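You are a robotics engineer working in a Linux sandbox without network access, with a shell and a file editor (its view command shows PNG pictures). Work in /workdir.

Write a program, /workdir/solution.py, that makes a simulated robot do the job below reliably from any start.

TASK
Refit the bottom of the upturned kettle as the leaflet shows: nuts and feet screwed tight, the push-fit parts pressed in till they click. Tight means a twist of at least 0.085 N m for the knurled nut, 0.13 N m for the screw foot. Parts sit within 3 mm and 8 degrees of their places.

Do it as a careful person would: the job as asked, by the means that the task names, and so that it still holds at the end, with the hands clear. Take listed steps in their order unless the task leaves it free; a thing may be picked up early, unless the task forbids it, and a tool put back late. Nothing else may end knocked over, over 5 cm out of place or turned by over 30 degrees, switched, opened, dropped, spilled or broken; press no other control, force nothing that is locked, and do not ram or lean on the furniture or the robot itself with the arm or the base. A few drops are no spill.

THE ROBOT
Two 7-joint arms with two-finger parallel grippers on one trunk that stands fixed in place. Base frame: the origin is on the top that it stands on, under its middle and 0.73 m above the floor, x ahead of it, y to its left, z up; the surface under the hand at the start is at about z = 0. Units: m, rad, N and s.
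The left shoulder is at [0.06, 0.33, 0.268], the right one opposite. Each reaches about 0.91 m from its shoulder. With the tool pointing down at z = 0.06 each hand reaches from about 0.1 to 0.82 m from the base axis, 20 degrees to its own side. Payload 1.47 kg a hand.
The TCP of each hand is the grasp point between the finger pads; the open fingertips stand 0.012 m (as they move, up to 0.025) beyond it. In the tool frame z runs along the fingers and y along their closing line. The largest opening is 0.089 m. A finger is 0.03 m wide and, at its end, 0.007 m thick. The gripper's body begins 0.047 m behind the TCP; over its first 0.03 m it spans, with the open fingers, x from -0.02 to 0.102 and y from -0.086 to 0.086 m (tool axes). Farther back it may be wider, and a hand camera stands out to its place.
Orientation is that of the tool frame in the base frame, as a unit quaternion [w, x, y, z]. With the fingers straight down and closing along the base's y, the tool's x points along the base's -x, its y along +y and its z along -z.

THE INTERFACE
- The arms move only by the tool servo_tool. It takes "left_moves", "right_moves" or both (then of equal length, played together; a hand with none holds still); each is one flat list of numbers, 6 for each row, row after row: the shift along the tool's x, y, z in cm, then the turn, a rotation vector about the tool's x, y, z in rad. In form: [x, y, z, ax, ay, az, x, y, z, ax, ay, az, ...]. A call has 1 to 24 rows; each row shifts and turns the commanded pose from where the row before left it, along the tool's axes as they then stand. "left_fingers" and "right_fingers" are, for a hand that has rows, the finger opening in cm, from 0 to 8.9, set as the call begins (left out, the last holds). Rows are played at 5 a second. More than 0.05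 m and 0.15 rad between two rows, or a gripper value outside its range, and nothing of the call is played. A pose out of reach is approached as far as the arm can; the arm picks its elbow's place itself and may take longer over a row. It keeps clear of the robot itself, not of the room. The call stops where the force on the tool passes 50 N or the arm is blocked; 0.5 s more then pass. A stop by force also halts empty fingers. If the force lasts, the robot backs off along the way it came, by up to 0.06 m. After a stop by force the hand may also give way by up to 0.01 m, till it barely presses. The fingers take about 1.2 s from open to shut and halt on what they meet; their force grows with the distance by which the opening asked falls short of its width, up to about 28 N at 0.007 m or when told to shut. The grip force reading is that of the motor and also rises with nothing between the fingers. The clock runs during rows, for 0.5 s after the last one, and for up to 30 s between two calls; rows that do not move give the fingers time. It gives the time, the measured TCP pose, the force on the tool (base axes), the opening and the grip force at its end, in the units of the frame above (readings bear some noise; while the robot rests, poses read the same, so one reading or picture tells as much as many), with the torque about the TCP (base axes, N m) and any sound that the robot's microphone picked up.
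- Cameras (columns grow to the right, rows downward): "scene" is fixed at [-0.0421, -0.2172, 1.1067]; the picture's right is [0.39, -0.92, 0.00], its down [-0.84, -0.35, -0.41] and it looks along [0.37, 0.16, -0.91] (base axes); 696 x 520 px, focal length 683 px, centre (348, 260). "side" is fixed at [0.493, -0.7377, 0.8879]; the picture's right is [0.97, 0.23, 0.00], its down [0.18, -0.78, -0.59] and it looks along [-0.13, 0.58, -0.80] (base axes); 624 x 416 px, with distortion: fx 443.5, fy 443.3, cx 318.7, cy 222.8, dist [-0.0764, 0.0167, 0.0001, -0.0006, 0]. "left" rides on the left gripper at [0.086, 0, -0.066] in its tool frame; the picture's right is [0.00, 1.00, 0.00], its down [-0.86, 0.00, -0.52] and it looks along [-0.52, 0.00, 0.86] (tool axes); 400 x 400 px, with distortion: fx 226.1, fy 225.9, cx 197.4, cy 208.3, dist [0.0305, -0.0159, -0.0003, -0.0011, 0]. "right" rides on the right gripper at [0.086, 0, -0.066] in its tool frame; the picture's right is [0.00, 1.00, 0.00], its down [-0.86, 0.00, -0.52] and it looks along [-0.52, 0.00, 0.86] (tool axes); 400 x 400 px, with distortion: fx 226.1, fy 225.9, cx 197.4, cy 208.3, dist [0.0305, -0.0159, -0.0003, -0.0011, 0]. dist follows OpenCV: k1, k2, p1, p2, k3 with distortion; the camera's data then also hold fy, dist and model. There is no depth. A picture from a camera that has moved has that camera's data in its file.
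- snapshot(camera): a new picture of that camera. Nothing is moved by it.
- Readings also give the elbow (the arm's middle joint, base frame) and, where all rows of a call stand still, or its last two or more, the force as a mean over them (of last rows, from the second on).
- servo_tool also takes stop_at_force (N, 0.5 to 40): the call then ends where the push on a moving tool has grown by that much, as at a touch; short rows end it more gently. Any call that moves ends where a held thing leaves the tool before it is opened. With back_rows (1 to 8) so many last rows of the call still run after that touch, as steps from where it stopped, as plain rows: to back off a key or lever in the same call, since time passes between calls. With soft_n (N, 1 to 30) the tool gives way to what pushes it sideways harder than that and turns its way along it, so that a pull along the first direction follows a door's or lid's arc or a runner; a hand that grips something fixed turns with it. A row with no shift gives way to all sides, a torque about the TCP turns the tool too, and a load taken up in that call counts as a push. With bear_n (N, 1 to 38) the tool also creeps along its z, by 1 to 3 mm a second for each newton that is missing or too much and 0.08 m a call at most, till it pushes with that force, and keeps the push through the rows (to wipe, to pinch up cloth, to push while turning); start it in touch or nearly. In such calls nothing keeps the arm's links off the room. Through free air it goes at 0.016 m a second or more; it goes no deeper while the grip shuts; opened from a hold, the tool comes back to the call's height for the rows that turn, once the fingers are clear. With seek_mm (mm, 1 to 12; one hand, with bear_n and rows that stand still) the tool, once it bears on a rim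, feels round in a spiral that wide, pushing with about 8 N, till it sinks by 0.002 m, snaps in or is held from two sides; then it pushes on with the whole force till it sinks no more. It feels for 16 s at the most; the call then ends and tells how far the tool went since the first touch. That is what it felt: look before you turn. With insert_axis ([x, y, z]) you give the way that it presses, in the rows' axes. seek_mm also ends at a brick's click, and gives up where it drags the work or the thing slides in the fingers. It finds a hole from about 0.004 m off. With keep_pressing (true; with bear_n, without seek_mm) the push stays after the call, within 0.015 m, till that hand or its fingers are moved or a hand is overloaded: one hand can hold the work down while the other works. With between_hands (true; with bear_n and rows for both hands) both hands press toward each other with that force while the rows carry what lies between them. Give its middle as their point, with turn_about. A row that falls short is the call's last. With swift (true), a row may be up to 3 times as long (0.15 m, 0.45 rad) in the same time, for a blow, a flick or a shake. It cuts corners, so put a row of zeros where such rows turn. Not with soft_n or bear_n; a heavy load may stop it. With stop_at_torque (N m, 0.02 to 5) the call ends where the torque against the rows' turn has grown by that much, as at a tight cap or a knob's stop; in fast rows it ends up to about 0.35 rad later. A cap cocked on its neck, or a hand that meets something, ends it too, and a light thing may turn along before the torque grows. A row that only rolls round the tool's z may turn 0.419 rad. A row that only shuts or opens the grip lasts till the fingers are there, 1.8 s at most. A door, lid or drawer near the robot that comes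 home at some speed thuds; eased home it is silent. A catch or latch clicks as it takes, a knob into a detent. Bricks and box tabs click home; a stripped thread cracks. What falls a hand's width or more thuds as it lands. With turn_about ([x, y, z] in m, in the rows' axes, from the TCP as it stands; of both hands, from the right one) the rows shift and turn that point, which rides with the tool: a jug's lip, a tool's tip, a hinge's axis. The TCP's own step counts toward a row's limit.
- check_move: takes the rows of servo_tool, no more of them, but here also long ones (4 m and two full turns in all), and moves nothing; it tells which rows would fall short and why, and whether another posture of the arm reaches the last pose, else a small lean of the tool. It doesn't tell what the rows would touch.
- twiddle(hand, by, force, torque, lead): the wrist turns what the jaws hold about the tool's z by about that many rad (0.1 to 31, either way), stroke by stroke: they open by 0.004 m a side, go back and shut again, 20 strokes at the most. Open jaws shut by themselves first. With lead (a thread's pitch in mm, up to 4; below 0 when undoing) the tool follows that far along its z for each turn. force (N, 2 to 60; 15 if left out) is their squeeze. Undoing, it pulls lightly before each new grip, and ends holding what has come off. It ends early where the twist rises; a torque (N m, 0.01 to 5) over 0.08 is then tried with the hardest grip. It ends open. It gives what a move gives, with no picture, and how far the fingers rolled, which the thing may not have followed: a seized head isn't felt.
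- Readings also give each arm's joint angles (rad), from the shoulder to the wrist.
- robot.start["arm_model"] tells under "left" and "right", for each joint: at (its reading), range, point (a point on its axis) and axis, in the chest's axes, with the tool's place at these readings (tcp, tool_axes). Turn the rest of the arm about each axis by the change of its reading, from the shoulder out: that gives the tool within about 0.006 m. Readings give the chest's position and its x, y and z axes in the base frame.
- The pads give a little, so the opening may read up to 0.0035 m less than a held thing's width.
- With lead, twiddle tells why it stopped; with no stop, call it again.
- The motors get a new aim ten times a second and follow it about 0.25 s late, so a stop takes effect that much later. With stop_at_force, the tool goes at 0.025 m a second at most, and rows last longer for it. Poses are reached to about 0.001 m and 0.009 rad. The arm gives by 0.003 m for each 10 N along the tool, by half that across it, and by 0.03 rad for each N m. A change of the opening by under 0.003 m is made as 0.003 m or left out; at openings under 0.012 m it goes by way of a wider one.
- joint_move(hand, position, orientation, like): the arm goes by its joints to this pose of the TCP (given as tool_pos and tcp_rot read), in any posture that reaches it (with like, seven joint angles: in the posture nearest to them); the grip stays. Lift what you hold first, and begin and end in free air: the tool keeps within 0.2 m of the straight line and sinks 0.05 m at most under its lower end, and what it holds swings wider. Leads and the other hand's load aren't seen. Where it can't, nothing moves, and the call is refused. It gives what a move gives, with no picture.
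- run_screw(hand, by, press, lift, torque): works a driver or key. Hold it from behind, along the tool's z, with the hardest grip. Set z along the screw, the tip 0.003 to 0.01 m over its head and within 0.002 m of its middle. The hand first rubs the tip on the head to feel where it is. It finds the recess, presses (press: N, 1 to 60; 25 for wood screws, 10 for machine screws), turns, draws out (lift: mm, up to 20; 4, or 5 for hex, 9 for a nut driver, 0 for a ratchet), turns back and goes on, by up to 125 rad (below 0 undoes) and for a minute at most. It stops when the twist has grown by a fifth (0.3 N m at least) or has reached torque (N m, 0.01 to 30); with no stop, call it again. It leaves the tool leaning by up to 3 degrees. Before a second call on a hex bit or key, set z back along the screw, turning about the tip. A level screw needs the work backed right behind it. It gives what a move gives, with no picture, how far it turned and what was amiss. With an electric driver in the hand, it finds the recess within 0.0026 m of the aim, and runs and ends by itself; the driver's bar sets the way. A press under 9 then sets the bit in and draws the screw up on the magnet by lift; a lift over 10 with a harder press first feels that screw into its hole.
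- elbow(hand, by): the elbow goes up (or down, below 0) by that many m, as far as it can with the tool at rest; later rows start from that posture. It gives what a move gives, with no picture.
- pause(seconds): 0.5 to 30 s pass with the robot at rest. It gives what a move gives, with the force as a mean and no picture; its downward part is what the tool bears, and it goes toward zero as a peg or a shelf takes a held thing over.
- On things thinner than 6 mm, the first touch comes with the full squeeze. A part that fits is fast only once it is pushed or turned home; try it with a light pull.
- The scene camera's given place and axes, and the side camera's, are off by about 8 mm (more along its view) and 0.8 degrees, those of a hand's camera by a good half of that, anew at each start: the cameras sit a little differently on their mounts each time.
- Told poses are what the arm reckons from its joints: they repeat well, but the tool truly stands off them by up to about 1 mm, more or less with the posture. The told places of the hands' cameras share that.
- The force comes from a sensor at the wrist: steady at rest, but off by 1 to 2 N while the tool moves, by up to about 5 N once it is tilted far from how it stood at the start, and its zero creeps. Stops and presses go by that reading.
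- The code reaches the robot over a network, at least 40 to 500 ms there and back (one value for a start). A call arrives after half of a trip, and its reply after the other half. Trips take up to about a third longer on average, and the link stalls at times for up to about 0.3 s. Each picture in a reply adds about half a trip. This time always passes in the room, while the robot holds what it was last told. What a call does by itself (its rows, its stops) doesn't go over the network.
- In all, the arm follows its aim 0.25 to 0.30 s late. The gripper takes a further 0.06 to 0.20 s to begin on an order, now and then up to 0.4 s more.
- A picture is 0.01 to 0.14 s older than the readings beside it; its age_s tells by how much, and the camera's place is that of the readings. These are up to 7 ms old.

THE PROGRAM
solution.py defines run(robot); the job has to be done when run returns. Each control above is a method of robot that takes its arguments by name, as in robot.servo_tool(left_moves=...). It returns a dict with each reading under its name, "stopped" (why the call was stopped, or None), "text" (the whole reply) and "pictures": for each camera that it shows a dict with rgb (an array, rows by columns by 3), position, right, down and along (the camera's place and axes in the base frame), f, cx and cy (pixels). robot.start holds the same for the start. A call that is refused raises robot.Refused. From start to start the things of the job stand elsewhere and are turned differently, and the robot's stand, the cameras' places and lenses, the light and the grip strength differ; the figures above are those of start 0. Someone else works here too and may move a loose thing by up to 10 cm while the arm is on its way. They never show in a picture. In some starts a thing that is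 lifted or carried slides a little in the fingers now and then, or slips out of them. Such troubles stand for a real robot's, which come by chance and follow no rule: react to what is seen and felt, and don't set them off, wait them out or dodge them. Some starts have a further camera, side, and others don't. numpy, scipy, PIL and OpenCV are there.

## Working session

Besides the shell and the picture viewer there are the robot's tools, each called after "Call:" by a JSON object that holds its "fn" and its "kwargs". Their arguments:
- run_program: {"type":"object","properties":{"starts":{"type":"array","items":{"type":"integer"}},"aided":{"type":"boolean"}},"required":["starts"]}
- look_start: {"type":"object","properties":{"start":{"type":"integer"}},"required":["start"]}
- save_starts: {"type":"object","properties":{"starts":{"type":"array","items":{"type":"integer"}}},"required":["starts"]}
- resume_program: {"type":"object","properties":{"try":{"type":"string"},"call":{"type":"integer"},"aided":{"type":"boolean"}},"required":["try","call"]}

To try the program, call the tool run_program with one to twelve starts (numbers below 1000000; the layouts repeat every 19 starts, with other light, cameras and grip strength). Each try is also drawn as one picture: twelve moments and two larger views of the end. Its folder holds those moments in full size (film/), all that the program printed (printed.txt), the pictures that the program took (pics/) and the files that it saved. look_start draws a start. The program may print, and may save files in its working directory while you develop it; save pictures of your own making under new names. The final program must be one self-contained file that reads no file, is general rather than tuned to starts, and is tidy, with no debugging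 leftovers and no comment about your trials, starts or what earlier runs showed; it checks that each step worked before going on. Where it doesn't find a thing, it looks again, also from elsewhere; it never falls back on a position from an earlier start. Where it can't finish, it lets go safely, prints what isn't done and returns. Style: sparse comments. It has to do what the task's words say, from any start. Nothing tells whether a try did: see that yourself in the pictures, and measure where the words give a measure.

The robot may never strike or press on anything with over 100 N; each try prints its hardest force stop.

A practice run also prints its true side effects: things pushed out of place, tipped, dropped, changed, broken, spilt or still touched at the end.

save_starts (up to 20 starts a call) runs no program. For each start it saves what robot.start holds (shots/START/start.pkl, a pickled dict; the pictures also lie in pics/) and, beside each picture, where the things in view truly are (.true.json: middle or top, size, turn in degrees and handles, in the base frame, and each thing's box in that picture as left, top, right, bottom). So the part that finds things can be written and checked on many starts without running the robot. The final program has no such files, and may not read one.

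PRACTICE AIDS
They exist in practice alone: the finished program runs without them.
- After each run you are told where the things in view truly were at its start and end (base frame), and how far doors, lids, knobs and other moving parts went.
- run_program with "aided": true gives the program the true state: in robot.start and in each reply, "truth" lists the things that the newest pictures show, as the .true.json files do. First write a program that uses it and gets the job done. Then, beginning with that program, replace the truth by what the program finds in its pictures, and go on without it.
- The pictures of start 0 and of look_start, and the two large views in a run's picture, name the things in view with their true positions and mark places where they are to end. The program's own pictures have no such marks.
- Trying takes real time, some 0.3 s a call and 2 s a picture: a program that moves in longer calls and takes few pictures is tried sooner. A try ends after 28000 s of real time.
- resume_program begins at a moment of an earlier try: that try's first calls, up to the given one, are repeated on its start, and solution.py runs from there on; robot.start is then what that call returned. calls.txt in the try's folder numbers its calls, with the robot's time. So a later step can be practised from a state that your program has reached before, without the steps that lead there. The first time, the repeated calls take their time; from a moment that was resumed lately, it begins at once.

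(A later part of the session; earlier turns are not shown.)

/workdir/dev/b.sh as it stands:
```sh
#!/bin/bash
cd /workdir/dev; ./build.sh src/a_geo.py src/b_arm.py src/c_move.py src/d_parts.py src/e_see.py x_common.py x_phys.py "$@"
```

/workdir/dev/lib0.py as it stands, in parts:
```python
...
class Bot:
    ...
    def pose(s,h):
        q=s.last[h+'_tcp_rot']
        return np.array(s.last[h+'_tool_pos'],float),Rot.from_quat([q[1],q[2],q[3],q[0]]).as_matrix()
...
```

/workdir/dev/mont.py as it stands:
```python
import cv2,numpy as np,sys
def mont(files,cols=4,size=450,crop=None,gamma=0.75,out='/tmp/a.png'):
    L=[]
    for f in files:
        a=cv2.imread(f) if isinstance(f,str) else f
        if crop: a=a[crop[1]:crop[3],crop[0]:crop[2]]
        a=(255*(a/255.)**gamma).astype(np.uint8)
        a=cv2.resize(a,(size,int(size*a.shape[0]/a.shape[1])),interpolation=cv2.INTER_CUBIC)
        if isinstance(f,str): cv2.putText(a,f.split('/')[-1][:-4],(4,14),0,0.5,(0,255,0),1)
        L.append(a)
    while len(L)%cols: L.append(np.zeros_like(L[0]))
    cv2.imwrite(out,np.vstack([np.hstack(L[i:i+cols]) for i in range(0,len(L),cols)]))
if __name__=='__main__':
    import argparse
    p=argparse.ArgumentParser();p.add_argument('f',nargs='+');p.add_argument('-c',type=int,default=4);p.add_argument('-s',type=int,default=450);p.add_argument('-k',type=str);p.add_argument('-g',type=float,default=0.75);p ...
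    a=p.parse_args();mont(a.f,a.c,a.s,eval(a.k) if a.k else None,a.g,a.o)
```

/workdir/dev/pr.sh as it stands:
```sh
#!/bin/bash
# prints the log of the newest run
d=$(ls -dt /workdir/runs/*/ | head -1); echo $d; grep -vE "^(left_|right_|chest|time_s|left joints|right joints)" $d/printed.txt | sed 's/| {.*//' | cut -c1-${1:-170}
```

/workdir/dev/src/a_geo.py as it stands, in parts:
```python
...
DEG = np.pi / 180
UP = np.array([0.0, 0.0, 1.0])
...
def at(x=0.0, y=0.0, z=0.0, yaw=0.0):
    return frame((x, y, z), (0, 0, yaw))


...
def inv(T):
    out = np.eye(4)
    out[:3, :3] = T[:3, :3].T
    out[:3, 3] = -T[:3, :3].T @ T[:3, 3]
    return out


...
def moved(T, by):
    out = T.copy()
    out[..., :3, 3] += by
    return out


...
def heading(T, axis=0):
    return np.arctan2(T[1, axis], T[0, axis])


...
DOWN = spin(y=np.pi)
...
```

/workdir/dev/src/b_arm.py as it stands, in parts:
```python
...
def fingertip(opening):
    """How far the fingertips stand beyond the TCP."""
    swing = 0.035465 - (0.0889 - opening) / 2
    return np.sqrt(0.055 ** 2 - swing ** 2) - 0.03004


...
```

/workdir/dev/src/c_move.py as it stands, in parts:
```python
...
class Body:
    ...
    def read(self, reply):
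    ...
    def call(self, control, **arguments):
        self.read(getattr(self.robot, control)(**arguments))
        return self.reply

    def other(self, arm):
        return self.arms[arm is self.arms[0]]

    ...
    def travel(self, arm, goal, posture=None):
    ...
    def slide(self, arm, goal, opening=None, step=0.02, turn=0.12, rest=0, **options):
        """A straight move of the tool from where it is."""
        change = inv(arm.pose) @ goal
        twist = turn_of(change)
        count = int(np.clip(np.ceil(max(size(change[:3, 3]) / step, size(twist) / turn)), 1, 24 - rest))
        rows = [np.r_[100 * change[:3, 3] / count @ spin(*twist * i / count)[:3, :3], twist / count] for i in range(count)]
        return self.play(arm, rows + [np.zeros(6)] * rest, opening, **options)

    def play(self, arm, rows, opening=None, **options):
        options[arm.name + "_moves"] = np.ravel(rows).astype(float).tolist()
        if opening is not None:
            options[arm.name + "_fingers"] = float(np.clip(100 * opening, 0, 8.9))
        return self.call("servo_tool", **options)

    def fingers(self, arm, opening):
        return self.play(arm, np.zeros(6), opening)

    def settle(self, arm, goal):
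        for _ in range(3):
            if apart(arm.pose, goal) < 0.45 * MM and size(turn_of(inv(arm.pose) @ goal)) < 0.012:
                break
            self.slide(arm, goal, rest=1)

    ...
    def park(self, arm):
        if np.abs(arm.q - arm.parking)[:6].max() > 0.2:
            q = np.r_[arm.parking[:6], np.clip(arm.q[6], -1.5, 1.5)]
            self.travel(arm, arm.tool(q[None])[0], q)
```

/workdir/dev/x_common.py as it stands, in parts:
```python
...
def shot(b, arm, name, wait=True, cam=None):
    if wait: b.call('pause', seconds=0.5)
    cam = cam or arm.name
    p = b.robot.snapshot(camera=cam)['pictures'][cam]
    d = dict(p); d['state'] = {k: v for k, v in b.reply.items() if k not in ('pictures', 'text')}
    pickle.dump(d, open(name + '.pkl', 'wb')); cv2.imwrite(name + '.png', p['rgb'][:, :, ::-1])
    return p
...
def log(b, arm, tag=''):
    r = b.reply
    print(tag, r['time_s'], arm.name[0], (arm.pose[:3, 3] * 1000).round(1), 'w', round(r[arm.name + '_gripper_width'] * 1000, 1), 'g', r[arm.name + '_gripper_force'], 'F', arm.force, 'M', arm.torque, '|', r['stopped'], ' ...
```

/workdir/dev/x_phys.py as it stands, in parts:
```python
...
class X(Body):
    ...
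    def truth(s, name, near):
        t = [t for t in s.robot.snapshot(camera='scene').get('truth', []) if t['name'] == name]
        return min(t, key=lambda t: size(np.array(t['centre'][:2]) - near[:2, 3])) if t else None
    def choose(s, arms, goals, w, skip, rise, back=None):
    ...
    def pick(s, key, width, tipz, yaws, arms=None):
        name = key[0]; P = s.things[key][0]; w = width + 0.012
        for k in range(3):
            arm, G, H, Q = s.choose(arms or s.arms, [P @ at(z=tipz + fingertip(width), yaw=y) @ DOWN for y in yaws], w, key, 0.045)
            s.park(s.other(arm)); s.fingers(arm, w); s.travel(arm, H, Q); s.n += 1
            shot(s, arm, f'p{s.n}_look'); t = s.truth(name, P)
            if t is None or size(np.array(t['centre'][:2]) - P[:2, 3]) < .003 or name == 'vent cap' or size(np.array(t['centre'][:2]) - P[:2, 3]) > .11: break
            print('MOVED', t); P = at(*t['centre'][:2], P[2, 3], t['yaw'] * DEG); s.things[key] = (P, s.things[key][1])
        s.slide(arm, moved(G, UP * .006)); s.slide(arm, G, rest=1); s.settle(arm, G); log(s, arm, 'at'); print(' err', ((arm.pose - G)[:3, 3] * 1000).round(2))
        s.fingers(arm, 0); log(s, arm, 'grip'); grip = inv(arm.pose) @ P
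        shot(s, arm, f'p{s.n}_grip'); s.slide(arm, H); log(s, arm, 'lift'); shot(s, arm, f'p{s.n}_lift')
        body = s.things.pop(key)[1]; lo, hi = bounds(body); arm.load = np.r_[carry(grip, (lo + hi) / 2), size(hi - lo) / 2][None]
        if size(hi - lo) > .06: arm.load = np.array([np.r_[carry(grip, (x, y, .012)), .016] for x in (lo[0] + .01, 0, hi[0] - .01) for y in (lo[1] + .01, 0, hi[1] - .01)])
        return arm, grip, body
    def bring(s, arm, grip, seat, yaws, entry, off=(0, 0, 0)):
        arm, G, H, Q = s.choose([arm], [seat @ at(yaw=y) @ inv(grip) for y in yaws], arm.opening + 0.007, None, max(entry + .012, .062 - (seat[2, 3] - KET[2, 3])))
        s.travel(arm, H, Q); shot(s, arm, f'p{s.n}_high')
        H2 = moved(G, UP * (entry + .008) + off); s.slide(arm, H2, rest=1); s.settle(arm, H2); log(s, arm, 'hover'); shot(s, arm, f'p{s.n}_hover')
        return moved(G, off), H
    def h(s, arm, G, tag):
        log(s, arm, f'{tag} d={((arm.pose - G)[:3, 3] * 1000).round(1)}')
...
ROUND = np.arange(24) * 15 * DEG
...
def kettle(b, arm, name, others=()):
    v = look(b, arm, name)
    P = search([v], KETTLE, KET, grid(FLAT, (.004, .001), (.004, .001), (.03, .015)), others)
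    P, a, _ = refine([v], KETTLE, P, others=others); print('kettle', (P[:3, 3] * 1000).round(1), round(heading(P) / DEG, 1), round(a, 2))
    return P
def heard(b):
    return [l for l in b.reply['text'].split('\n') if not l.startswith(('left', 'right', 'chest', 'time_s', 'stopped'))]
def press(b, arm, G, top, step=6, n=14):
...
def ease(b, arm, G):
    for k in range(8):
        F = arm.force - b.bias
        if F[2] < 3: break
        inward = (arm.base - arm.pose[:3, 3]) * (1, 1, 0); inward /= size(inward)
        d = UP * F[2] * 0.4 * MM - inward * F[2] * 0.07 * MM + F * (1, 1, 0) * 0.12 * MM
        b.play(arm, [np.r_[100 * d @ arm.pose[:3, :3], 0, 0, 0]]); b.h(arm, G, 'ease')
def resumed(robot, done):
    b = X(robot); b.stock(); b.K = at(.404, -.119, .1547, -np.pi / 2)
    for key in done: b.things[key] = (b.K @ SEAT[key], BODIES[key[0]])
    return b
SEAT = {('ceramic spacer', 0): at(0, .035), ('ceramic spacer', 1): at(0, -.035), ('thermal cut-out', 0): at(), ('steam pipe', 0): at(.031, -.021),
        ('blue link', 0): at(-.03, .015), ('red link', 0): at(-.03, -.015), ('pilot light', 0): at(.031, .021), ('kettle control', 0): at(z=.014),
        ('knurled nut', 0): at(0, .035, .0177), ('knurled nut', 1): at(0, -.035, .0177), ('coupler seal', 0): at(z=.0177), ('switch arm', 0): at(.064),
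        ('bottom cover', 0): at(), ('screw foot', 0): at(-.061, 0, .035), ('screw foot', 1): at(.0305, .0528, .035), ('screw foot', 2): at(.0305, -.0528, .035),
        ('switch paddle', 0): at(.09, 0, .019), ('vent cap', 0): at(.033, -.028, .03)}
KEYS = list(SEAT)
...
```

```bash
cd /workdir && dev/pr.sh 150 | sed 's/ M \[.*\] |/ |/; s/| None//; s/ [lr] \[[^]]*\]//' | head -190
```

```text
/workdir/runs/013_start0/
up [0. 1. 0.]
choose left 2.12 gap 2.8
tool axes [[-0.05  0.57  0.82]
 [ 1.    0.09 -0.  ]
 [-0.07  0.82 -0.57]]
locate ('red link', 0) [458.6 260.5   6. ] moved 0.7 turn [-0.  -0.   1.6] agree 0.82
locate ('red link', 0) [458.7 261.1   6. ] moved 0.6 turn [0.  0.  0.4] agree 0.86
at d=[-0.6  0.1 -0.1] 272.8 w 28.1 g 0.1 F [-0.1  0.1  0.6]  
at d=[-0.4  0.9 -0.6] 276.0 w 28.1 g 0.0 F [-0.3  0.1  0.4]  
grip 277.5 w 14.1 g 27.3 F [-0.4 -0.2  0.6]  
choose left 0.2 gap 28.9
hover d=[-0.2  0.3  6.3] 291.4 w 14.1 g 27.8 F [-0.2  0.   0. ]  
touch d=[ 0.3 -0.2 -0.1] 294.4 w 14.1 g 27.8 F [ 0.1 -0.2  0.6] | stopped in row 5 (left hand): the force 
open d=[ 0.1 -0.1 -0.2] 297.0 w 28.1 g 0.1 F [ 0.1 -0.2  0.3]  
locate ('red link', 0) [331.3 269.4  11.5] moved 1.4 turn [-0.  -0.   1.4] agree 0.75
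TRUE {'name': 'red link', 'centre': [0.331, 0.27, 0.012], 'size': [0.014, 0.012, 0.023], 'yaw': -119.0, 'tilt': 0, 'foot_top_z': [0.0, 0.023]}
choose right 0.25 gap 41.2
at 314.9 w 25.9 g 0.1 F [ 0.1 -0.1 -0.3]  
 err [ 0.08 -0.35 -0.02]
grip 316.4 w 14.1 g 28.6 F [ 0.1  0.  -0.3]  
lift 318.9 w 14.1 g 28.1 F [ 0.1 -0.2 -1. ]  
choose right 2.46 gap 0.3
hover 327.4 w 14.1 g 28.5 F [ 0.1 -0.1 -0.6]  
kettle [ 403.3 -120.2  154.7] -89.4 0.5
hover d=[0.1 1.2 7.9] 333.4 w 14.1 g 28.4 F [ 0.1 -0.2 -0.7]  
down d=[0.5 0.2 0.5] 336.7 w 14.1 g 27.8 F [0.3 0.3 0.1] | stopped in row 4 (right hand): the force on the to
press d=[0.3 0.2 0.5] 337.5 w 14.1 g 28.1 F [1.1 0.3 2.6]  
press d=[0.3 0.2 0.4] 338.3 w 14.1 g 27.9 F [ 0.6 -0.1  4.5]  
press d=[0.5 0.3 0.4] 339.1 w 14.1 g 27.5 F [-1.2  0.   8.1]  
press d=[0.6 0.5 0.3] 340.0 w 14.1 g 27.9 F [-0.5 -1.1 11. ]  
press d=[0.7 0.5 0.3] 340.8 w 14.1 g 28.1 F [-0.4 -0.1 13.7]  
press d=[0.9 0.6 0.3] 341.6 w 14.1 g 28.0 F [-1.5 -0.7 15.8]  
press d=[0.8 0.5 0.2] 342.4 w 14.1 g 27.9 F [-1.3 -0.9 18.9]  
press d=[0.7 0.5 0.2] 343.3 w 14.1 g 27.8 F [-1.  -1.3 22. ]  
{'name': 'red link', 'centre': [0.388, -0.09, 0.167], 'size': [0.014, 0.012, 0.023], 'yaw': -90.0, 'tilt': 1, 'foot_top_z': [0.155, 0.178]}
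ease d=[0.2 0.1 0.4] 345.5 w 14.1 g 28.0 F [1.2 0.7 7.3]  
ease d=[0.2 0.3 0.4] 346.4 w 14.1 g 28.0 F [1.6 0.6 2.6]  
ease d=[0.1 0.2 0.5] 347.2 w 14.1 g 27.9 F [2.5 0.8 1.6]  
TRUE {'name': 'red link', 'centre': [0.388, -0.09, 0.167], 'size': [0.014, 0.012, 0.023], 'yaw': -87.0, 'tilt': 0, 'foot_top_z': [0.155, 0.178]} seat 
choose left 0.66 gap 15.9
locate ('pilot light', 0) [ 113.  -103.2    6. ] moved 1.0 turn [-0.  -0.   0.9] agree 0.81
grip 367.7 w 11.8 g 27.6 F [-0.6 -0.2  0.2]  
down d=[-0.1 -0.4 -0.4] 373.7 w 11.8 g 28.3 F [-0.3  0.1  0.6]  
locate ('pilot light', 0) [325.1 261.4   6. ] moved 1.2 turn [0.  0.  0.5] agree 0.75
up [-0.  1.  0.]
choose right 0.41 gap 18.9
tool axes [[-0.5   0.27  0.82]
 [ 0.48  0.88 -0.  ]
 [-0.72  0.39 -0.57]]
locate ('pilot light', 0) [326.3 260.    6. ] moved 1.8 turn [-0.   0.  -3.1] agree 0.58
locate ('pilot light', 0) [326.1 259.7   6. ] moved 0.5 turn [ 0.  -0.   0.8] agree 0.53
at d=[-0.3  0.4 -0.6] 391.5 w 25.9 g 0.1 F [-0.3 -0.1 -0.2]  
at d=[ 0.3 -0.3  0. ] 392.5 w 25.9 g 0.1 F [-0.3  0.1 -0.4]  
grip 393.7 w 11.5 g 27.8 F [-0.1  0.  -0.2]  
choose right 0.24 gap 44.3
hover d=[-0.  -0.2  5.7] 405.8 w 11.5 g 28.0 F [ 0.  -0.1 -0.6]  
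touch d=[0.1 0.7 1.5] 408.7 w 11.5 g 28.6 F [-0.2  0.1  0.1] | stopped in row 5 (right hand): the force on th
open d=[0.1 0.6 1.4] 411.2 w 25.5 g 0.1 F [-0.2 -0.1 -0.3]  
locate ('pilot light', 0) [329.3 270.5  11. ] moved 0.8 turn [-0.  -0.  -5.5] agree 0.53
TRUE {'name': 'pilot light', 'centre': [0.33, 0.271, 0.012], 'size': [0.012, 0.012, 0.024], 'yaw': -4.0, 'tilt': 0, 'foot_top_z': [0.0, 0.024]}
choose right 0.11 gap 38.0
at 425.4 w 25.5 g 0.1 F [ 0.   0.  -0.9]  
 err [-0.39  0.64 -0.58]
grip 426.8 w 11.8 g 28.1 F [ 0.   0.  -0.6]  
lift 429.3 w 11.8 g 28.0 F [-0.1 -0.4 -1.1]  
choose right 0.61 gap 4.9
hover 439.1 w 11.8 g 27.9 F [ 0.  -0.2 -0.6]  
kettle [ 403.  -120.5  154.7] -89.2 0.55
hover d=[-0.3  0.   8.7] 442.9 w 11.8 g 27.6 F [ 0.1 -0.2 -1. ]  
down d=[0.4 0.1 4.9] 445.6 w 11.8 g 27.7 F [-0.1 -0.1  0.2] | stopped in row 4 (right hand): the force 
press d=[0.3 0.1 4.9] 446.4 w 11.8 g 28.1 F [0.7 0.  2.4]  
press d=[0.3 0.1 4.8] 447.3 w 11.8 g 28.0 F [-0.8 -0.7  5.9]  
press d=[0.3 0.1 4.8] 448.1 w 11.8 g 28.8 F [-1.8 -0.9  8. ]  
press d=[0.2 0.  4.8] 448.9 w 11.8 g 28.3 F [-1.7 -1.1 10.6]  
press d=[-0.1  0.   4.4] 449.8 w 11.8 g 28.0 F [-1.6 -1.3 13.3]  
press d=[0.1 0.1 4.5] 450.6 w 11.8 g 28.6 F [-2.4 -1.8 15.8]  
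press d=[-0.6  0.   3.6] 451.4 w 11.8 g 27.7 F [-2.4 -1.4 17.6]  
press d=[-0.7  0.   3.3] 452.3 w 11.8 g 27.9 F [-2.9 -2.1 20.3]  
press d=[-0.6 -0.1  3.2] 453.1 w 11.8 g 28.0 F [-4.7 -1.3 22.9]  
press d=[-1.5  0.  -1.1] 453.9 w 11.8 g 28.3 F [ 0.4  1.2 14.5]  
   HEARD ['heard: snap']
press d=[-1.6 -0.1 -1.1] 454.8 w 11.8 g 27.7 F [ 0.2  1.1 17.6]  
press d=[-1.6 -0.1 -1.1] 455.6 w 11.8 g 27.8 F [-1.7  0.  21.3]  
press d=[-1.5  0.  -1.1] 456.4 w 11.8 g 27.5 F [-1.9 -2.  23.2]  
press d=[-1.6 -0.1 -1.1] 457.2 w 11.8 g 28.1 F [-0.7  0.5 22.4]  
press d=[-1.6  0.  -1.2] 458.1 w 11.8 g 27.8 F [-0.9 -1.6 24.2]  
{'name': 'pilot light', 'centre': [0.424, -0.151, 0.166], 'size': [0.012, 0.012, 0.024], 'yaw': -42.0, 'tilt': 0, 'foot_top_z': [0.154, 0.178]}
ease d=[-1.9 -0.3 -1.2] 460.4 w 11.8 g 28.3 F [4.5 1.3 6.8]  
ease d=[-2.  -0.4 -1. ] 461.2 w 11.8 g 27.6 F [4.6 1.4 2.5]  
ease d=[-2.  -0.4 -1. ] 462.1 w 11.8 g 28.1 F [3.3 1.  1.3]  
TRUE {'name': 'pilot light', 'centre': [0.424, -0.151, 0.166], 'size': [0.012, 0.012, 0.024], 'yaw': -42.0, 'tilt': 0, 'foot_top_z': [0.154, 0.178]} s
choose right 0.02 gap 6.7
press d=[-0.1  0.7  0.8] 475.2 w 11.8 g 27.2 F [-1.8 -1.4  3.5]  
press d=[-0.2  0.6  0.8] 476.0 w 11.8 g 28.1 F [-0.9 -0.9  4.3]  
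press d=[-0.2  0.6  0.8] 476.9 w 11.8 g 27.7 F [-2.4 -2.1  8.5]  
press d=[-0.2  0.6  0.8] 477.7 w 11.8 g 28.3 F [-2.1 -1.9 11.4]  
press d=[-0.2  0.6  0.8] 478.5 w 11.8 g 28.3 F [-3.5 -2.9 15.4]  
press d=[-0.2  0.5  0.8] 479.3 w 11.8 g 27.9 F [-3.9 -1.1 18.2]  
press d=[-0.3  0.5  0.7] 480.2 w 11.8 g 28.0 F [-1.6 -2.3 19.2]  
press d=[-0.3  0.4  0.7] 481.0 w 11.8 g 27.8 F [-2.1 -0.4 22. ]  
press d=[-0.3  0.4  0.7] 481.8 w 11.8 g 27.6 F [-3.7 -1.5 25.9]  
press d=[-0.3  0.4  0.7] 482.6 w 11.8 g 28.1 F [-3.3 -1.6 29. ]  
press d=[-0.4  0.3  0.6] 483.4 w 11.8 g 27.8 F [-2.1 -1.  29.7]  
press d=[-0.5  0.3  0.5] 484.3 w 11.8 g 28.1 F [-1.8 -1.1 32.7]  
press d=[-0.8  0.1 -0.5] 485.1 w 11.8 g 28.0 F [-1.8 -1.3 33.2]  
press d=[-0.6  0.2 -1.4] 485.9 w 11.8 g 27.9 F [ 0.  -0.3 33.2]  
press d=[-0.6  0.2 -2.6] 486.7 w 11.8 g 28.3 F [ 0.2 -0.2 33.3]  
press d=[-0.8  0.2 -3.5] 487.6 w 11.8 g 27.8 F [ 1.6  0.2 33.2]  
press d=[-0.9  0.1 -4.1] 488.5 w 11.8 g 28.3 F [ 1.2  0.1 33.3]  
press d=[-0.8  0.3 -5.9] 489.4 w 11.8 g 28.1 F [ 1.2  0.1 33. ]  
press d=[-0.8  0.3 -6.9] 490.2 w 11.8 g 27.6 F [ 1.5  0.1 33.3]  
press d=[-0.9  0.1 -8.1] 491.0 w 11.8 g 27.5 F [ 1.9 -0.3 33.7]  
ease d=[-2. -1. -8.] 491.8 w 11.5 g 28.0 F [ 4.   1.9 11.3]  
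ease d=[-2.5 -1.1 -7.8] 492.7 w 11.5 g 28.4 F [5.2 1.1 3.8]  
ease d=[-2.4 -0.9 -7.8] 493.5 w 11.5 g 28.1 F [2.9 0.7 3.1]  
ease d=[-2.6 -1.  -7.6] 494.3 w 11.5 g 27.7 F [ 3.4  0.7 -0.5]  
pull d=[-3.5 -1.1 -7.3] 495.1 w 11.5 g 28.1 F [ 2.9  0.7 -0.5]  
[]
pull d=[-4.  -1.4 -7.1] 496.0 w 11.5 g 28.1 F [ 2.6  0.8 -0.6]  
[]
pull d=[-4.1 -1.2 -5.8] 496.8 w 11.5 g 27.8 F [ 1.2  1.  -0.6]  
[]
pull d=[-3.  -2.2 -3.5] 497.6 w 11.5 g 28.4 F [ 1.1  1.  -0.8]  
[]
pull d=[-3.6 -2.3 -2. ] 498.4 w 11.5 g 27.7 F [ 1.5  0.4 -0.8]  
[]
press d=[-3.1 -2.2 -2.1] 499.3 w 11.5 g 27.8 F [2.4 0.4 0.4]  
press d=[-2.9 -2.4 -2.1] 500.1 w 11.5 g 28.0 F [ 2.7 -0.1  4.4]  
press d=[-2.4 -1.6 -2.2] 500.9 w 11.5 g 27.8 F [ 3.1 -0.3  5.7]  
press d=[-1.5 -1.9 -2.2] 501.7 w 11.5 g 28.2 F [2.7 0.1 8.8]  
press d=[-1.2 -1.8 -2.2] 502.6 w 11.5 g 28.3 F [ 3.   0.4 10.4]  
press d=[-0.7 -1.4 -2.4] 503.4 w 11.5 g 27.8 F [ 3.1  0.3 13.4]  
ease d=[-1.3 -1.6 -2.5] 504.2 w 11.5 g 27.7 F [2.2 0.1 4.3]  
ease d=[-1.5 -1.7 -2.4] 505.1 w 11.5 g 27.9 F [2.1 0.5 1.5]  
choose right 0.18 gap 14.8
at 514.6 w 32.9 g 0.1 F [ 0.  -0.1 -0.5]  
 err [-0.3   0.2  -0.04]
grip 516.0 w 21.8 g 28.5 F [-0.1 -0.3 -0.6]  
lift 518.6 w 21.8 g 28.2 F [ 0.2 -0.1 -1.2]  
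choose right 0.16 gap 6.9
hover 528.4 w 21.8 g 27.6 F [ 0.  -0.3 -1.1]  
kettle [ 403.6 -121.6  154.7] -89.2 0.59
hover d=[ 0.3 -0.  13.3] 532.2 w 21.8 g 28.7 F [ 0.1  0.  -1. ]  
down d=[ 0.6  0.1 -0.5] 535.4 w 21.8 g 27.9 F [-0.8 -0.3  2.5]  
press d=[ 0.5  0.1 -0.6] 536.2 w 21.8 g 28.0 F [-0.5 -0.7  4.5]  
press d=[ 0.4  0.1 -0.7] 537.0 w 21.8 g 27.7 F [ 0.4 -0.4  7.4]  
press d=[ 0.4  0.1 -0.7] 537.9 w 21.8 g 28.0 F [-0.3 -0.7  9.3]  
press d=[ 0.4  0.1 -0.7] 538.7 w 21.8 g 27.8 F [-0.1 -0.7  9.3]  
press d=[ 0.5  0.2 -0.7] 539.5 w 21.8 g 28.0 F [-0.9 -1.3 11.1]  
{'name': 'kettle control', 'centre': [0.404, -0.121, 0.182], 'size': [0.028, 0.086, 0.029], 'yaw': -89.0, 'tilt': 0, 'foot_top_z': [0.168, 0.197]}
ease d=[ 0.3  0.2 -0.6] 541.9 w 21.8 g 27.7 F [0.7 0.  2.9]  
ease d=[ 0.  -0.2 -0.6] 542.7 w 21.8 g 27.9 F [0.9 0.1 1.8]  
TRUE {'name': 'kettle control', 'centre': [0.404, -0.122, 0.183], 'size': [0.028, 0.086, 0.029], 'yaw': -89.0, 'tilt': 0, 'foot_top_z': [0.168, 0.197]
```

```bash
cd /workdir && ls runs/013_start0/pics | tail -5; ls runs/013_start0/*.png | tr '\n' ' '; python3 dev/mont.py runs/013_start0/p5_{high,hover2,pressed,done}.png runs/013_start0/p6_{high,hover2,pressed,done}.png -c 4 -s 480 -k "(80,130,320,370)"
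```

```text
576_scene.png
582_right.json
582_right.png
583_scene.json
583_scene.png
runs/013_start0/film.png runs/013_start0/p2_done.png runs/013_start0/p2_grip.png runs/013_start0/p2_high.png runs/013_start0/p2_hover.png runs/013_start0/p2_hover2.png runs/013_start0/p2_k.png runs/013_start0/p2_lift.png runs/013_start0/p2_look.png runs/013_start0/p2_pressed.png runs/013_start0/p5_done.png runs/013_start0/p5_grip.png runs/013_start0/p5_high.png runs/013_start0/p5_hover.png runs/013_start0/p5_hover2.png runs/013_start0/p5_k.png runs/013_start0/p5_lift.png runs/013_start0/p5_look.png runs/013_start0/p5_pressed.png runs/013_start0/p6_done.png runs/013_start0/p6_grip.png runs/013_start0/p6_high.png runs/013_start0/p6_hover.png runs/013_start0/p6_hover2.png runs/013_start0/p6_k.png runs/013_start0/p6_lift.png runs/013_start0/p6_look.png runs/013_start0/p6_pressed.png runs/013_start0/r3_after.png runs/013_start0/r3_look.png runs/013_start0/s1_grip.png runs/013_start0/s1_high.png runs/013_start0/s1_hover.png runs/013_start0/s1_lift.png runs/013_start0/s1_look.png runs/013_start0/s1_near.png runs/013_start0/s1_open.png runs/013_start0/s1_stand.png runs/013_start0/s1_touch.png runs/013_start0/s4_grip.png runs/013_start0/s4_high.png runs/013_start0/s4_hover.png runs/013_start0/s4_lift.png runs/013_start0/s4_look.png runs/013_start0/s4_near.png runs/013_start0/s4_open.png runs/013_start0/s4_stand.png runs/013_start0/s4_touch.png 
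```

View /tmp/a.png

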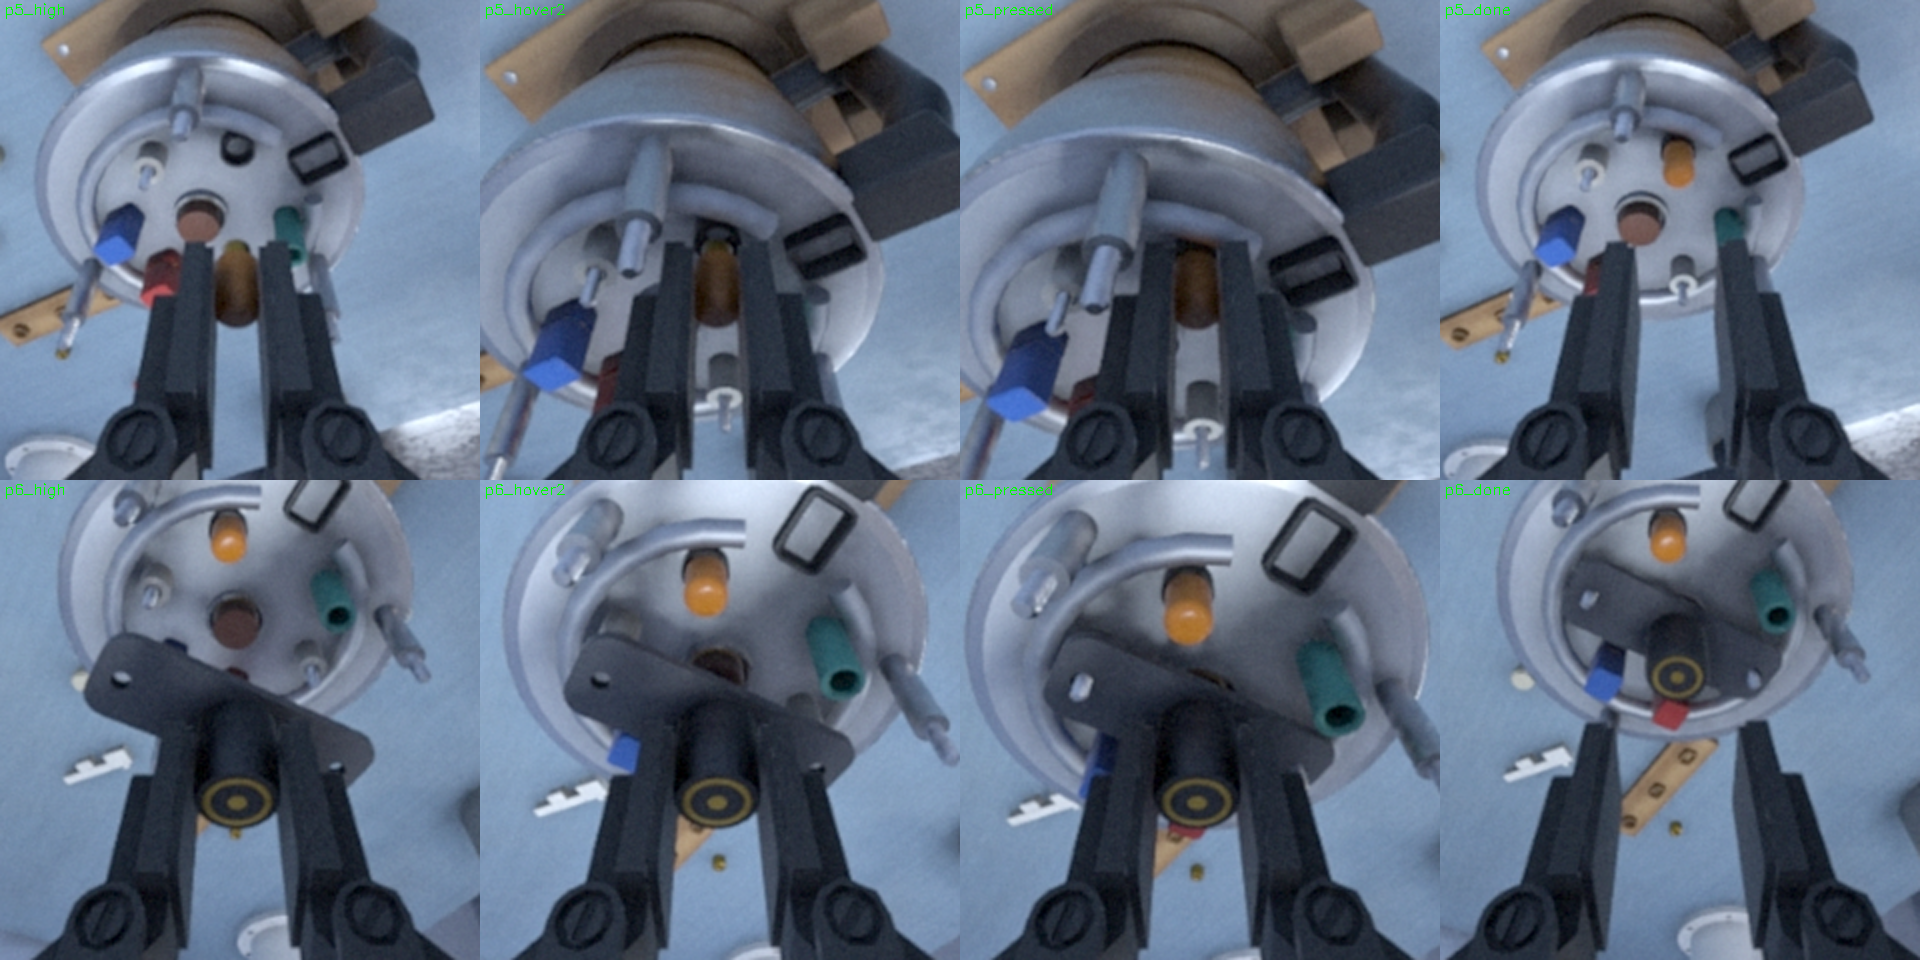

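```bash
cd /workdir && tail -1 runs/013_start0/calls.txt && python3 - <<'EOF'
f='dev/x_phys.py'; s=open(f).read()
s=s.replace("log(s, arm, 'grip'); grip = inv(arm.pose) @ P\n","log(s, arm, 'grip'); grip = inv(arm.pose) @ P; grip[1, 3] -= (inv(G) @ s.things[key][0])[1, 3] * 0 + grip[1, 3] - (inv(G) @ P)[1, 3]\n")
open(f,'w').write(s)
EOF
cat > dev/x7.py <<'EOF'

def toppress(b, key, top, height, arms=None):
    P = b.K @ SEAT[key]
    arm, G, H, Q = b.choose(arms or b.arms, [P @ at(z=height + fingertip(0), yaw=y) @ DOWN for y in ROUND], 0, key, .04)
    b.park(b.other(arm)); b.fingers(arm, 0); b.travel(arm, H, Q); b.settle(arm, moved(G, UP * .009)); b.bias = arm.force
    b.slide(arm, moved(G, -UP * .002), step=.003, stop_at_force=4); b.h(arm, G, 'down')
    press(b, arm, G, top, step=10, n=12); ease(b, arm, G); b.slide(arm, H); print(b.truth(key[0], P))
def run(robot):
    b = resumed(robot, KEYS[:8]); arm = b.arms[1]; R = [arm]
    b.K = kettle(b, arm, 'k0'); print(b.truth('steam pipe', b.K))
    toppress(b, ('red link', 0), 36, .023, R)
    key = ('steam pipe', 0)
    toppress(b, key, 14, .026, R)
    b.K = kettle(b, arm, 'k1'); P = b.K @ SEAT[key]
    arm, G, H, Q = b.choose(R, [P @ at(z=.018 + fingertip(.012), yaw=y) @ DOWN for y in ROUND], .02, key, .04)
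    b.fingers(arm, .02); b.travel(arm, H, Q)
    for off in ((0, 0), (.001, 0), (-.001, 0), (0, .001), (0, -.001)):
        b.slide(arm, G, rest=1); b.settle(arm, G); b.fingers(arm, 0); b.h(arm, G, 'grip')
        U = moved(G, (*off, .009)); b.slide(arm, U, step=.002, rest=1); b.h(arm, G, 'up'); t = b.truth(key[0], P); print(off, t['centre'], t['tilt'])
        b.fingers(arm, .02); t = b.truth(key[0], P); print('  let go', t['centre'], t['tilt'])
    b.slide(arm, H)
    key = ('knurled nut', 1)
    arm, grip, body = b.pick(key, .014, .003, ROUND, R)
    G, H = b.bring(arm, grip, b.K @ SEAT[key], ROUND, .007); yaw = inv(b.K @ SEAT[key]) @ G
    b.K = kettle(b, arm, 'k2', [(arm.pose @ grip, body)]); G = b.K @ SEAT[key] @ yaw
    print('tool yaw in kettle', heading(inv(b.K) @ G) / DEG)
    b.settle(arm, moved(G, UP * .010)); b.bias = arm.force; b.h(arm, G, 'hover'); shot(b, arm, 'nut_hover')
    b.slide(arm, moved(G, -UP * .002), step=.003, stop_at_force=4); b.h(arm, G, 'down'); press(b, arm, G, 6); shot(b, arm, 'nut_down'); print(b.truth(key[0], G))
EOF
dev/b.sh x7.py; python3 dev/fake.py 2>&1 | grep -E "choose|Error|Trouble|moves|yaw in" | cut -c1-150
```

```text
536 546.4 s snapshot
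916 /workdir/solution.py
choose right 0.13 gap 6.2
choose right 0.06 gap 8.8
choose right 1.18 gap 3.3
    S={};exec(open('/workdir/solution.py').read(),S);f=Fake(S,0);t=time.time();S['run'](f);print(f.n,'moves',time.time()-t)
TypeError: 'NoneType' object is not subscriptable
```

Call:
{"fn": "resume_program", "kwargs": {"try": "013_start0", "call": 536, "aided": true}}

```text
start 0: the program ran to its end; ended at 674 s after 130 calls; force stops 0; side effects: kb nut0 is still touched; picture: runs/014_start0/film.png
truly, at the start (base frame, m): thermal cut-out middle [0.341, 0.034, 0.007], turned 96.0 degrees; kettle control middle [0.505, 0.136, 0.015], turned -36.0 degrees; ceramic spacer middle [0.23, 0.23, 0.007], turned 144.0 degrees; ceramic spacer middle [0.296, -0.007, 0.007], turned 106.0 degrees; steam pipe middle [0.4, 0.036, 0.013], turned -5.0 degrees; coupler seal middle [0.18, -0.408, 0.006], turned -16.0 degrees; bottom cover middle [0.434, -0.388, 0.022], turned 106.0 degrees; knurled nut middle [0.601, -0.087, 0.006], turned -82.0 degrees; knurled nut middle [0.229, 0.173, 0.006], turned 2.0 degrees; red link middle [0.459, 0.261, 0.006], turned 6.0 degrees; blue link middle [0.329, 0.298, 0.006], turned 57.0 degrees; pilot light middle [0.111, -0.103, 0.006], turned 177.0 degrees; switch arm middle [0.394, 0.155, 0.005], turned -126.0 degrees; switch paddle middle [0.14, 0.134, 0.006], turned 155.0 degrees; screw foot middle [0.442, 0.061, 0.007], turned 136.0 degrees; screw foot middle [0.546, -0.153, 0.007], turned -35.0 degrees
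truly, at the end (base frame, m): thermal cut-out middle [0.404, -0.122, 0.161], turned 80.0 degrees; kettle control middle [0.403, -0.122, 0.183], turned -89.0 degrees; ceramic spacer middle [0.439, -0.121, 0.161], turned 128.0 degrees; ceramic spacer middle [0.369, -0.122, 0.161], turned 114.0 degrees; steam pipe middle [0.384, -0.151, 0.177], turned -19.0 degrees; coupler seal middle [0.18, -0.408, 0.006], turned -16.0 degrees; bottom cover middle [0.434, -0.388, 0.022], turned 106.0 degrees; knurled nut middle [0.369, -0.122, 0.182], turned -7.0 degrees; knurled nut middle [0.229, 0.173, 0.006], turned 2.0 degrees; red link middle [0.388, -0.092, 0.166], turned -88.0 degrees; blue link middle [0.418, -0.091, 0.166], turned -89.0 degrees; pilot light middle [0.425, -0.152, 0.166], turned -43.0 degrees; switch arm middle [0.394, 0.155, 0.005], turned -126.0 degrees; switch paddle middle [0.14, 0.134, 0.006], turned 155.0 degrees; screw foot middle [0.442, 0.061, 0.007], turned 136.0 degrees; screw foot middle [0.546, -0.153, 0.007], turned -35.0 degrees
 0.177] 11
grip d=[ 0.1 -0.1  0.3] 629.2 r [ 383.2 -153.   197.9] w 11.1 g 27.8 F [ 0.2 -0.2 -0.4] M [ 0.01  0.02 -0.01] | None | {"right joints allow a turn about the tool's z of": [1.047, -5.934]}
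up d=[ 0.3 -0.9  8.7] 631.1 r [ 383.4 -153.8  206.3] w 11.1 g 28.1 F [-0.1 -0.2 -0.8] M [0.01 0.   0.  ] | None | {"right joints allow a turn about the tool's z of": [1.047, -5.934]}
(0, -0.001) [0.383, -0.151, 0.185] 10
  let go [0.383, -0.151, 0.177] 7
choose right 1.77 gap 3.0
at 646.8 r [601.2 -86.3  27.5] w 26.3 g 0.0 F [ 0.  -0.2 -0.7] M [0.02 0.02 0.  ] | None | {"right joints allow a turn about the tool's z of": [1.396, -5.934]}
 err [ 0.2   0.7  -0.42]
grip 648.2 r [600.4 -86.9  27.4] w 12.9 g 27.7 F [-0.2 -0.4 -0.7] M [ 0.05 -0.01  0.  ] | None | {"right joints allow a turn about the tool's z of": [1.396, -5.934]}
lift 650.7 r [600.7 -87.   73.5] w 12.9 g 28.2 F [ 0.  -0.3 -1.1] M [ 0.03  0.01 -0.01] | None | {"right joints allow a turn about the tool's z of": [1.396, -5.934]}
choose right 1.61 gap 2.4
hover 660.9 r [ 369.  -121.5  214.3] w 12.9 g 28.1 F [ 0.2 -0.1 -0.9] M [0.   0.05 0.  ] | None | {"right joints allow a turn about the tool's z of": [2.094, -5.061]}
kettle [ 403.4 -121.4  154.7] -89.0 0.5
tool yaw in kettle 59.794419357607396
hover d=[-0.7 -0.  10.2] 666.8 r [ 367.8 -122.   210. ] w 12.9 g 27.8 F [-0.1 -0.2 -1. ] M [0.03 0.   0.  ] | None | {"right joints allow a turn about the tool's z of": [2.094, -5.061]}
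down d=[-0.5  0.3  3.8] 669.7 r [ 368.  -121.7  203.6] w 12.9 g 28.4 F [-0.1 -0.4 -0.4] M [ 0.05  0.02 -0.01] | stopped in row 5 (right hand): the force on the tool changed by as much as was asked; the commanded pose now lies on the row's line, as far along as the tool got | {"right joints allow a turn about the tool's z of": [2.094, -5.061]}
press d=[-0.4  0.1  3.8] 670.5 r [ 368.1 -121.9  203.6] w 12.9 g 27.8 F [-2.1  1.4  1.7] M [0.06 0.03 0.01] | None | {"right joints allow a turn about the tool's z of": [2.094, -5.061]}
press d=[-0.4  0.1  3.8] 671.3 r [ 368.1 -121.9  203.6] w 12.9 g 27.7 F [-2.7  1.5  3.4] M [0.04 0.08 0.  ] | None | {"right joints allow a turn about the tool's z of": [2.094, -5.061]}
press d=[-0.5  0.2  3.8] 672.1 r [ 368.  -121.8  203.6] w 12.9 g 28.1 F [-0.7  0.   4.7] M [0.01 0.06 0.  ] | None | {"right joints allow a turn about the tool's z of": [2.094, -5.061]}
{'name': 'knurled nut', 'centre': [0.369, -0.122, 0.182], 'size': [0.014, 0.014, 0.011], 'yaw': -7.0, 'tilt': 0, 'foot_top_z': [0.176, 0.187]}
```

```bash
cd /workdir && cat > dev/pr.sh <<'EOF'
#!/bin/bash
# prints the log of the newest run
d=$(ls -dt /workdir/runs/*/ | head -1); echo $d; grep -vE "^(left_|right_|chest|time_s|left joints|right joints)" $d/printed.txt | sed "s/| {.*//; s/| None//; s/ [lr] \[[^]]*\]//; s/'size': \[[^]]*\], //" | cut -c1-${1:-170}
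EOF
dev/pr.sh 150 | sed 's/ M \[.*\] / /' | head -190
```

```text
/workdir/runs/014_start0/
kettle [ 403.9 -121.7  154.7] -89.4 0.54
{'name': 'steam pipe', 'centre': [0.383, -0.153, 0.173], 'yaw': -17.0, 'tilt': 1, 'foot_top_z': [0.159, 0.186]}
choose right 0.12 gap 5.9
down d=[-0.5  0.2  0.6] 558.3 w 0.0 g 22.8 F [-0.3 -0.1 -0.2] | stopped in row 4 (right hand): the force on the tool changed by 
press d=[-0.5  0.5  0.5] 559.1 w 0.0 g 22.8 F [-0.5 -0.6  4.4]  
press d=[-0.3  0.6  0.4] 560.0 w 0.0 g 21.8 F [-3.2 -0.7  9.9]  
press d=[-0.6  0.5  0.3] 560.8 w 0.0 g 21.9 F [-2.5 -1.  14.1]  
press d=[-0.5  0.7  0.2] 561.6 w 0.0 g 21.9 F [-3.9 -2.  19.1]  
press d=[-0.8  0.7  0.1] 562.4 w 0.0 g 21.8 F [-2.2 -1.7 22.9]  
press d=[-1.   0.4 -0.8] 563.2 w 0.0 g 21.9 F [-4.1 -1.8 25.6]  
   HEARD ['heard: snap']
press d=[-1.1  0.3 -0.8] 564.1 w 0.0 g 21.9 F [-3.6 -1.5 29.1]  
press d=[-1.2  0.3 -0.9] 564.9 w 0.0 g 21.3 F [-3.3 -1.3 32. ]  
press d=[-1.3  0.3 -0.9] 565.7 w 0.0 g 22.0 F [-1.8 -1.2 32.8]  
press d=[-1.3  0.3 -0.9] 566.5 w 0.0 g 22.1 F [-2.6 -1.7 34.9]  
ease d=[-1.9  0.4 -0.7] 567.4 w 0.0 g 22.1 F [ 4.2  2.5 10.9]  
ease d=[-2.9 -0.6 -0.6] 568.2 w 0.0 g 21.8 F [0.5 0.9 6.4]  
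ease d=[-3.3 -0.9 -0.5] 569.0 w 0.0 g 21.5 F [ 0.1 -0.3  2.3]  
ease d=[-3.4 -0.7 -0.7] 569.8 w 0.0 g 21.9 F [1.4 0.4 1.6]  
{'name': 'red link', 'centre': [0.388, -0.091, 0.166], 'yaw': -88.0, 'tilt': 0, 'foot_top_z': [0.154, 0.177]}
choose right 0.03 gap 10.3
down d=[0.5 0.8 4.8] 578.9 w 0.0 g 22.8 F [ 0.1  0.2 -0.2] | stopped in row 4 (right hand): the force on the tool changed by as 
press d=[0.4 1.  4.7] 579.7 w 0.0 g 22.5 F [ 0.1 -0.1  3.9]  
press d=[0.4 1.2 4.6] 580.5 w 0.0 g 22.3 F [-1.1  1.1  9.1]  
press d=[0.6 1.4 4.5] 581.4 w 0.0 g 22.1 F [-0.2  0.9 10.1]  
press d=[0.4 1.3 4.5] 582.2 w 0.0 g 21.4 F [-0.2  1.6 11.7]  
press d=[0.4 1.3 4.4] 583.0 w 0.0 g 22.1 F [ 0.1  1.9 11.5]  
press d=[0.5 1.5 4.4] 583.8 w 0.0 g 22.2 F [-0.6  1.6 13.3]  
ease d=[-0.1  1.4  4.4] 584.6 w 0.0 g 22.9 F [0.7 1.3 3.5]  
ease d=[-0.1  1.1  4.5] 585.5 w 0.0 g 22.7 F [0.5 0.1 2.6]  
ease d=[-0.   1.2  4.5] 586.3 w 0.0 g 22.7 F [-0.2 -0.3  1.9]  
{'name': 'steam pipe', 'centre': [0.383, -0.152, 0.172], 'yaw': -16.0, 'tilt': 3, 'foot_top_z': [0.159, 0.186]}
kettle [ 403.3 -121.3  154.7] -88.5 0.5
choose right 1.59 gap 2.3
grip d=[0.  0.2 0.5] 598.6 w 11.5 g 28.1 F [-0.1 -0.3 -0.5]  
up d=[0.3 0.5 8.7] 600.4 w 11.5 g 27.8 F [ 0.1 -0.2 -0.6]  
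(0, 0) [0.383, -0.152, 0.18] 3
  let go [0.383, -0.152, 0.177] 3
grip d=[ 0.2 -0.   0.1] 607.3 w 11.1 g 27.4 F [ 0.2  0.  -0.8]  
up d=[ 0.8 -0.   8.9] 609.1 w 11.1 g 27.9 F [-0.1 -0.2 -0.7]  
(0.001, 0) [0.384, -0.151, 0.186] 3
  let go [0.384, -0.151, 0.176] 6
grip d=[ 0.4 -0.  -0.4] 616.2 w 11.1 g 27.8 F [-0.1 -0.3 -0.7]  
up d=[-0.7 -0.5  9.3] 618.1 w 11.1 g 27.8 F [-0.1 -0.2 -0.8]  
(-0.001, 0) [0.382, -0.152, 0.186] 4
  let go [0.382, -0.152, 0.176] 7
grip d=[-0.4 -0.3 -0.3] 623.8 w 11.1 g 27.2 F [-1.3 -0.5 -0.3]  
up d=[0.6 1.1 9.9] 625.6 w 11.1 g 27.5 F [ 0.  -0.2 -0.5]  
(0, 0.001) [0.384, -0.15, 0.187] 4
  let go [0.384, -0.15, 0.177] 11
grip d=[ 0.1 -0.1  0.3] 629.2 w 11.1 g 27.8 F [ 0.2 -0.2 -0.4]  
up d=[ 0.3 -0.9  8.7] 631.1 w 11.1 g 28.1 F [-0.1 -0.2 -0.8]  
(0, -0.001) [0.383, -0.151, 0.185] 10
  let go [0.383, -0.151, 0.177] 7
choose right 1.77 gap 3.0
at 646.8 w 26.3 g 0.0 F [ 0.  -0.2 -0.7]  
 err [ 0.2   0.7  -0.42]
grip 648.2 w 12.9 g 27.7 F [-0.2 -0.4 -0.7]  
lift 650.7 w 12.9 g 28.2 F [ 0.  -0.3 -1.1]  
choose right 1.61 gap 2.4
hover 660.9 w 12.9 g 28.1 F [ 0.2 -0.1 -0.9]  
kettle [ 403.4 -121.4  154.7] -89.0 0.5
tool yaw in kettle 59.794419357607396
hover d=[-0.7 -0.  10.2] 666.8 w 12.9 g 27.8 F [-0.1 -0.2 -1. ]  
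down d=[-0.5  0.3  3.8] 669.7 w 12.9 g 28.4 F [-0.1 -0.4 -0.4] | stopped in row 5 (right hand): the force on the tool changed by
press d=[-0.4  0.1  3.8] 670.5 w 12.9 g 27.8 F [-2.1  1.4  1.7]  
press d=[-0.4  0.1  3.8] 671.3 w 12.9 g 27.7 F [-2.7  1.5  3.4]  
press d=[-0.5  0.2  3.8] 672.1 w 12.9 g 28.1 F [-0.7  0.   4.7]  
{'name': 'knurled nut', 'centre': [0.369, -0.122, 0.182], 'yaw': -7.0, 'tilt': 0, 'foot_top_z': [0.176, 0.187]}
```

```bash
cd /workdir && tail -1 runs/014_start0/calls.txt && cat > dev/x8.py <<'EOF'

def text(b): print('   ', [l for l in heard(b)], b.reply['stopped'])
def run(robot):
    b = resumed(robot, KEYS[:8]); arm = b.arms[1]; key = ('knurled nut', 1)
    G = arm.pose.copy(); ease(b, arm, G) if 0 else 0
    def tr(tag):
        t = b.truth(key[0], G); b.h(arm, G, f'{tag} yaw {heading(inv(b.K) @ arm.pose) / DEG:.0f} nut {t["centre"]} {t["yaw"]} {t["tilt"]}')
    tr('begin')
    for k in range(3):
        b.fingers(arm, .02); b.slide(arm, at(*arm.pose[:3, 3], heading(b.K) + 123 * DEG + np.pi) @ DOWN, turn=.4); tr('back'); b.fingers(arm, 0); tr('shut')
        b.play(arm, [[0, 0, .005, 0, 0, .39]] * 3, bear_n=3) if k else b.play(arm, [[0, 0, .005, 0, 0, .39]] * 3); tr('turn'); text(b)
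    for k in range(2):
        b.fingers(arm, .02); b.slide(arm, at(*arm.pose[:3, 3], heading(b.K) + 123 * DEG + np.pi) @ DOWN, turn=.4); tr('back')
        b.call('twiddle', hand='right', by=1.1, lead=1, torque=.11); tr('twiddle'); text(b)
EOF
dev/b.sh x8.py
```

```text
666 673.8 s snapshot
902 /workdir/solution.py
```

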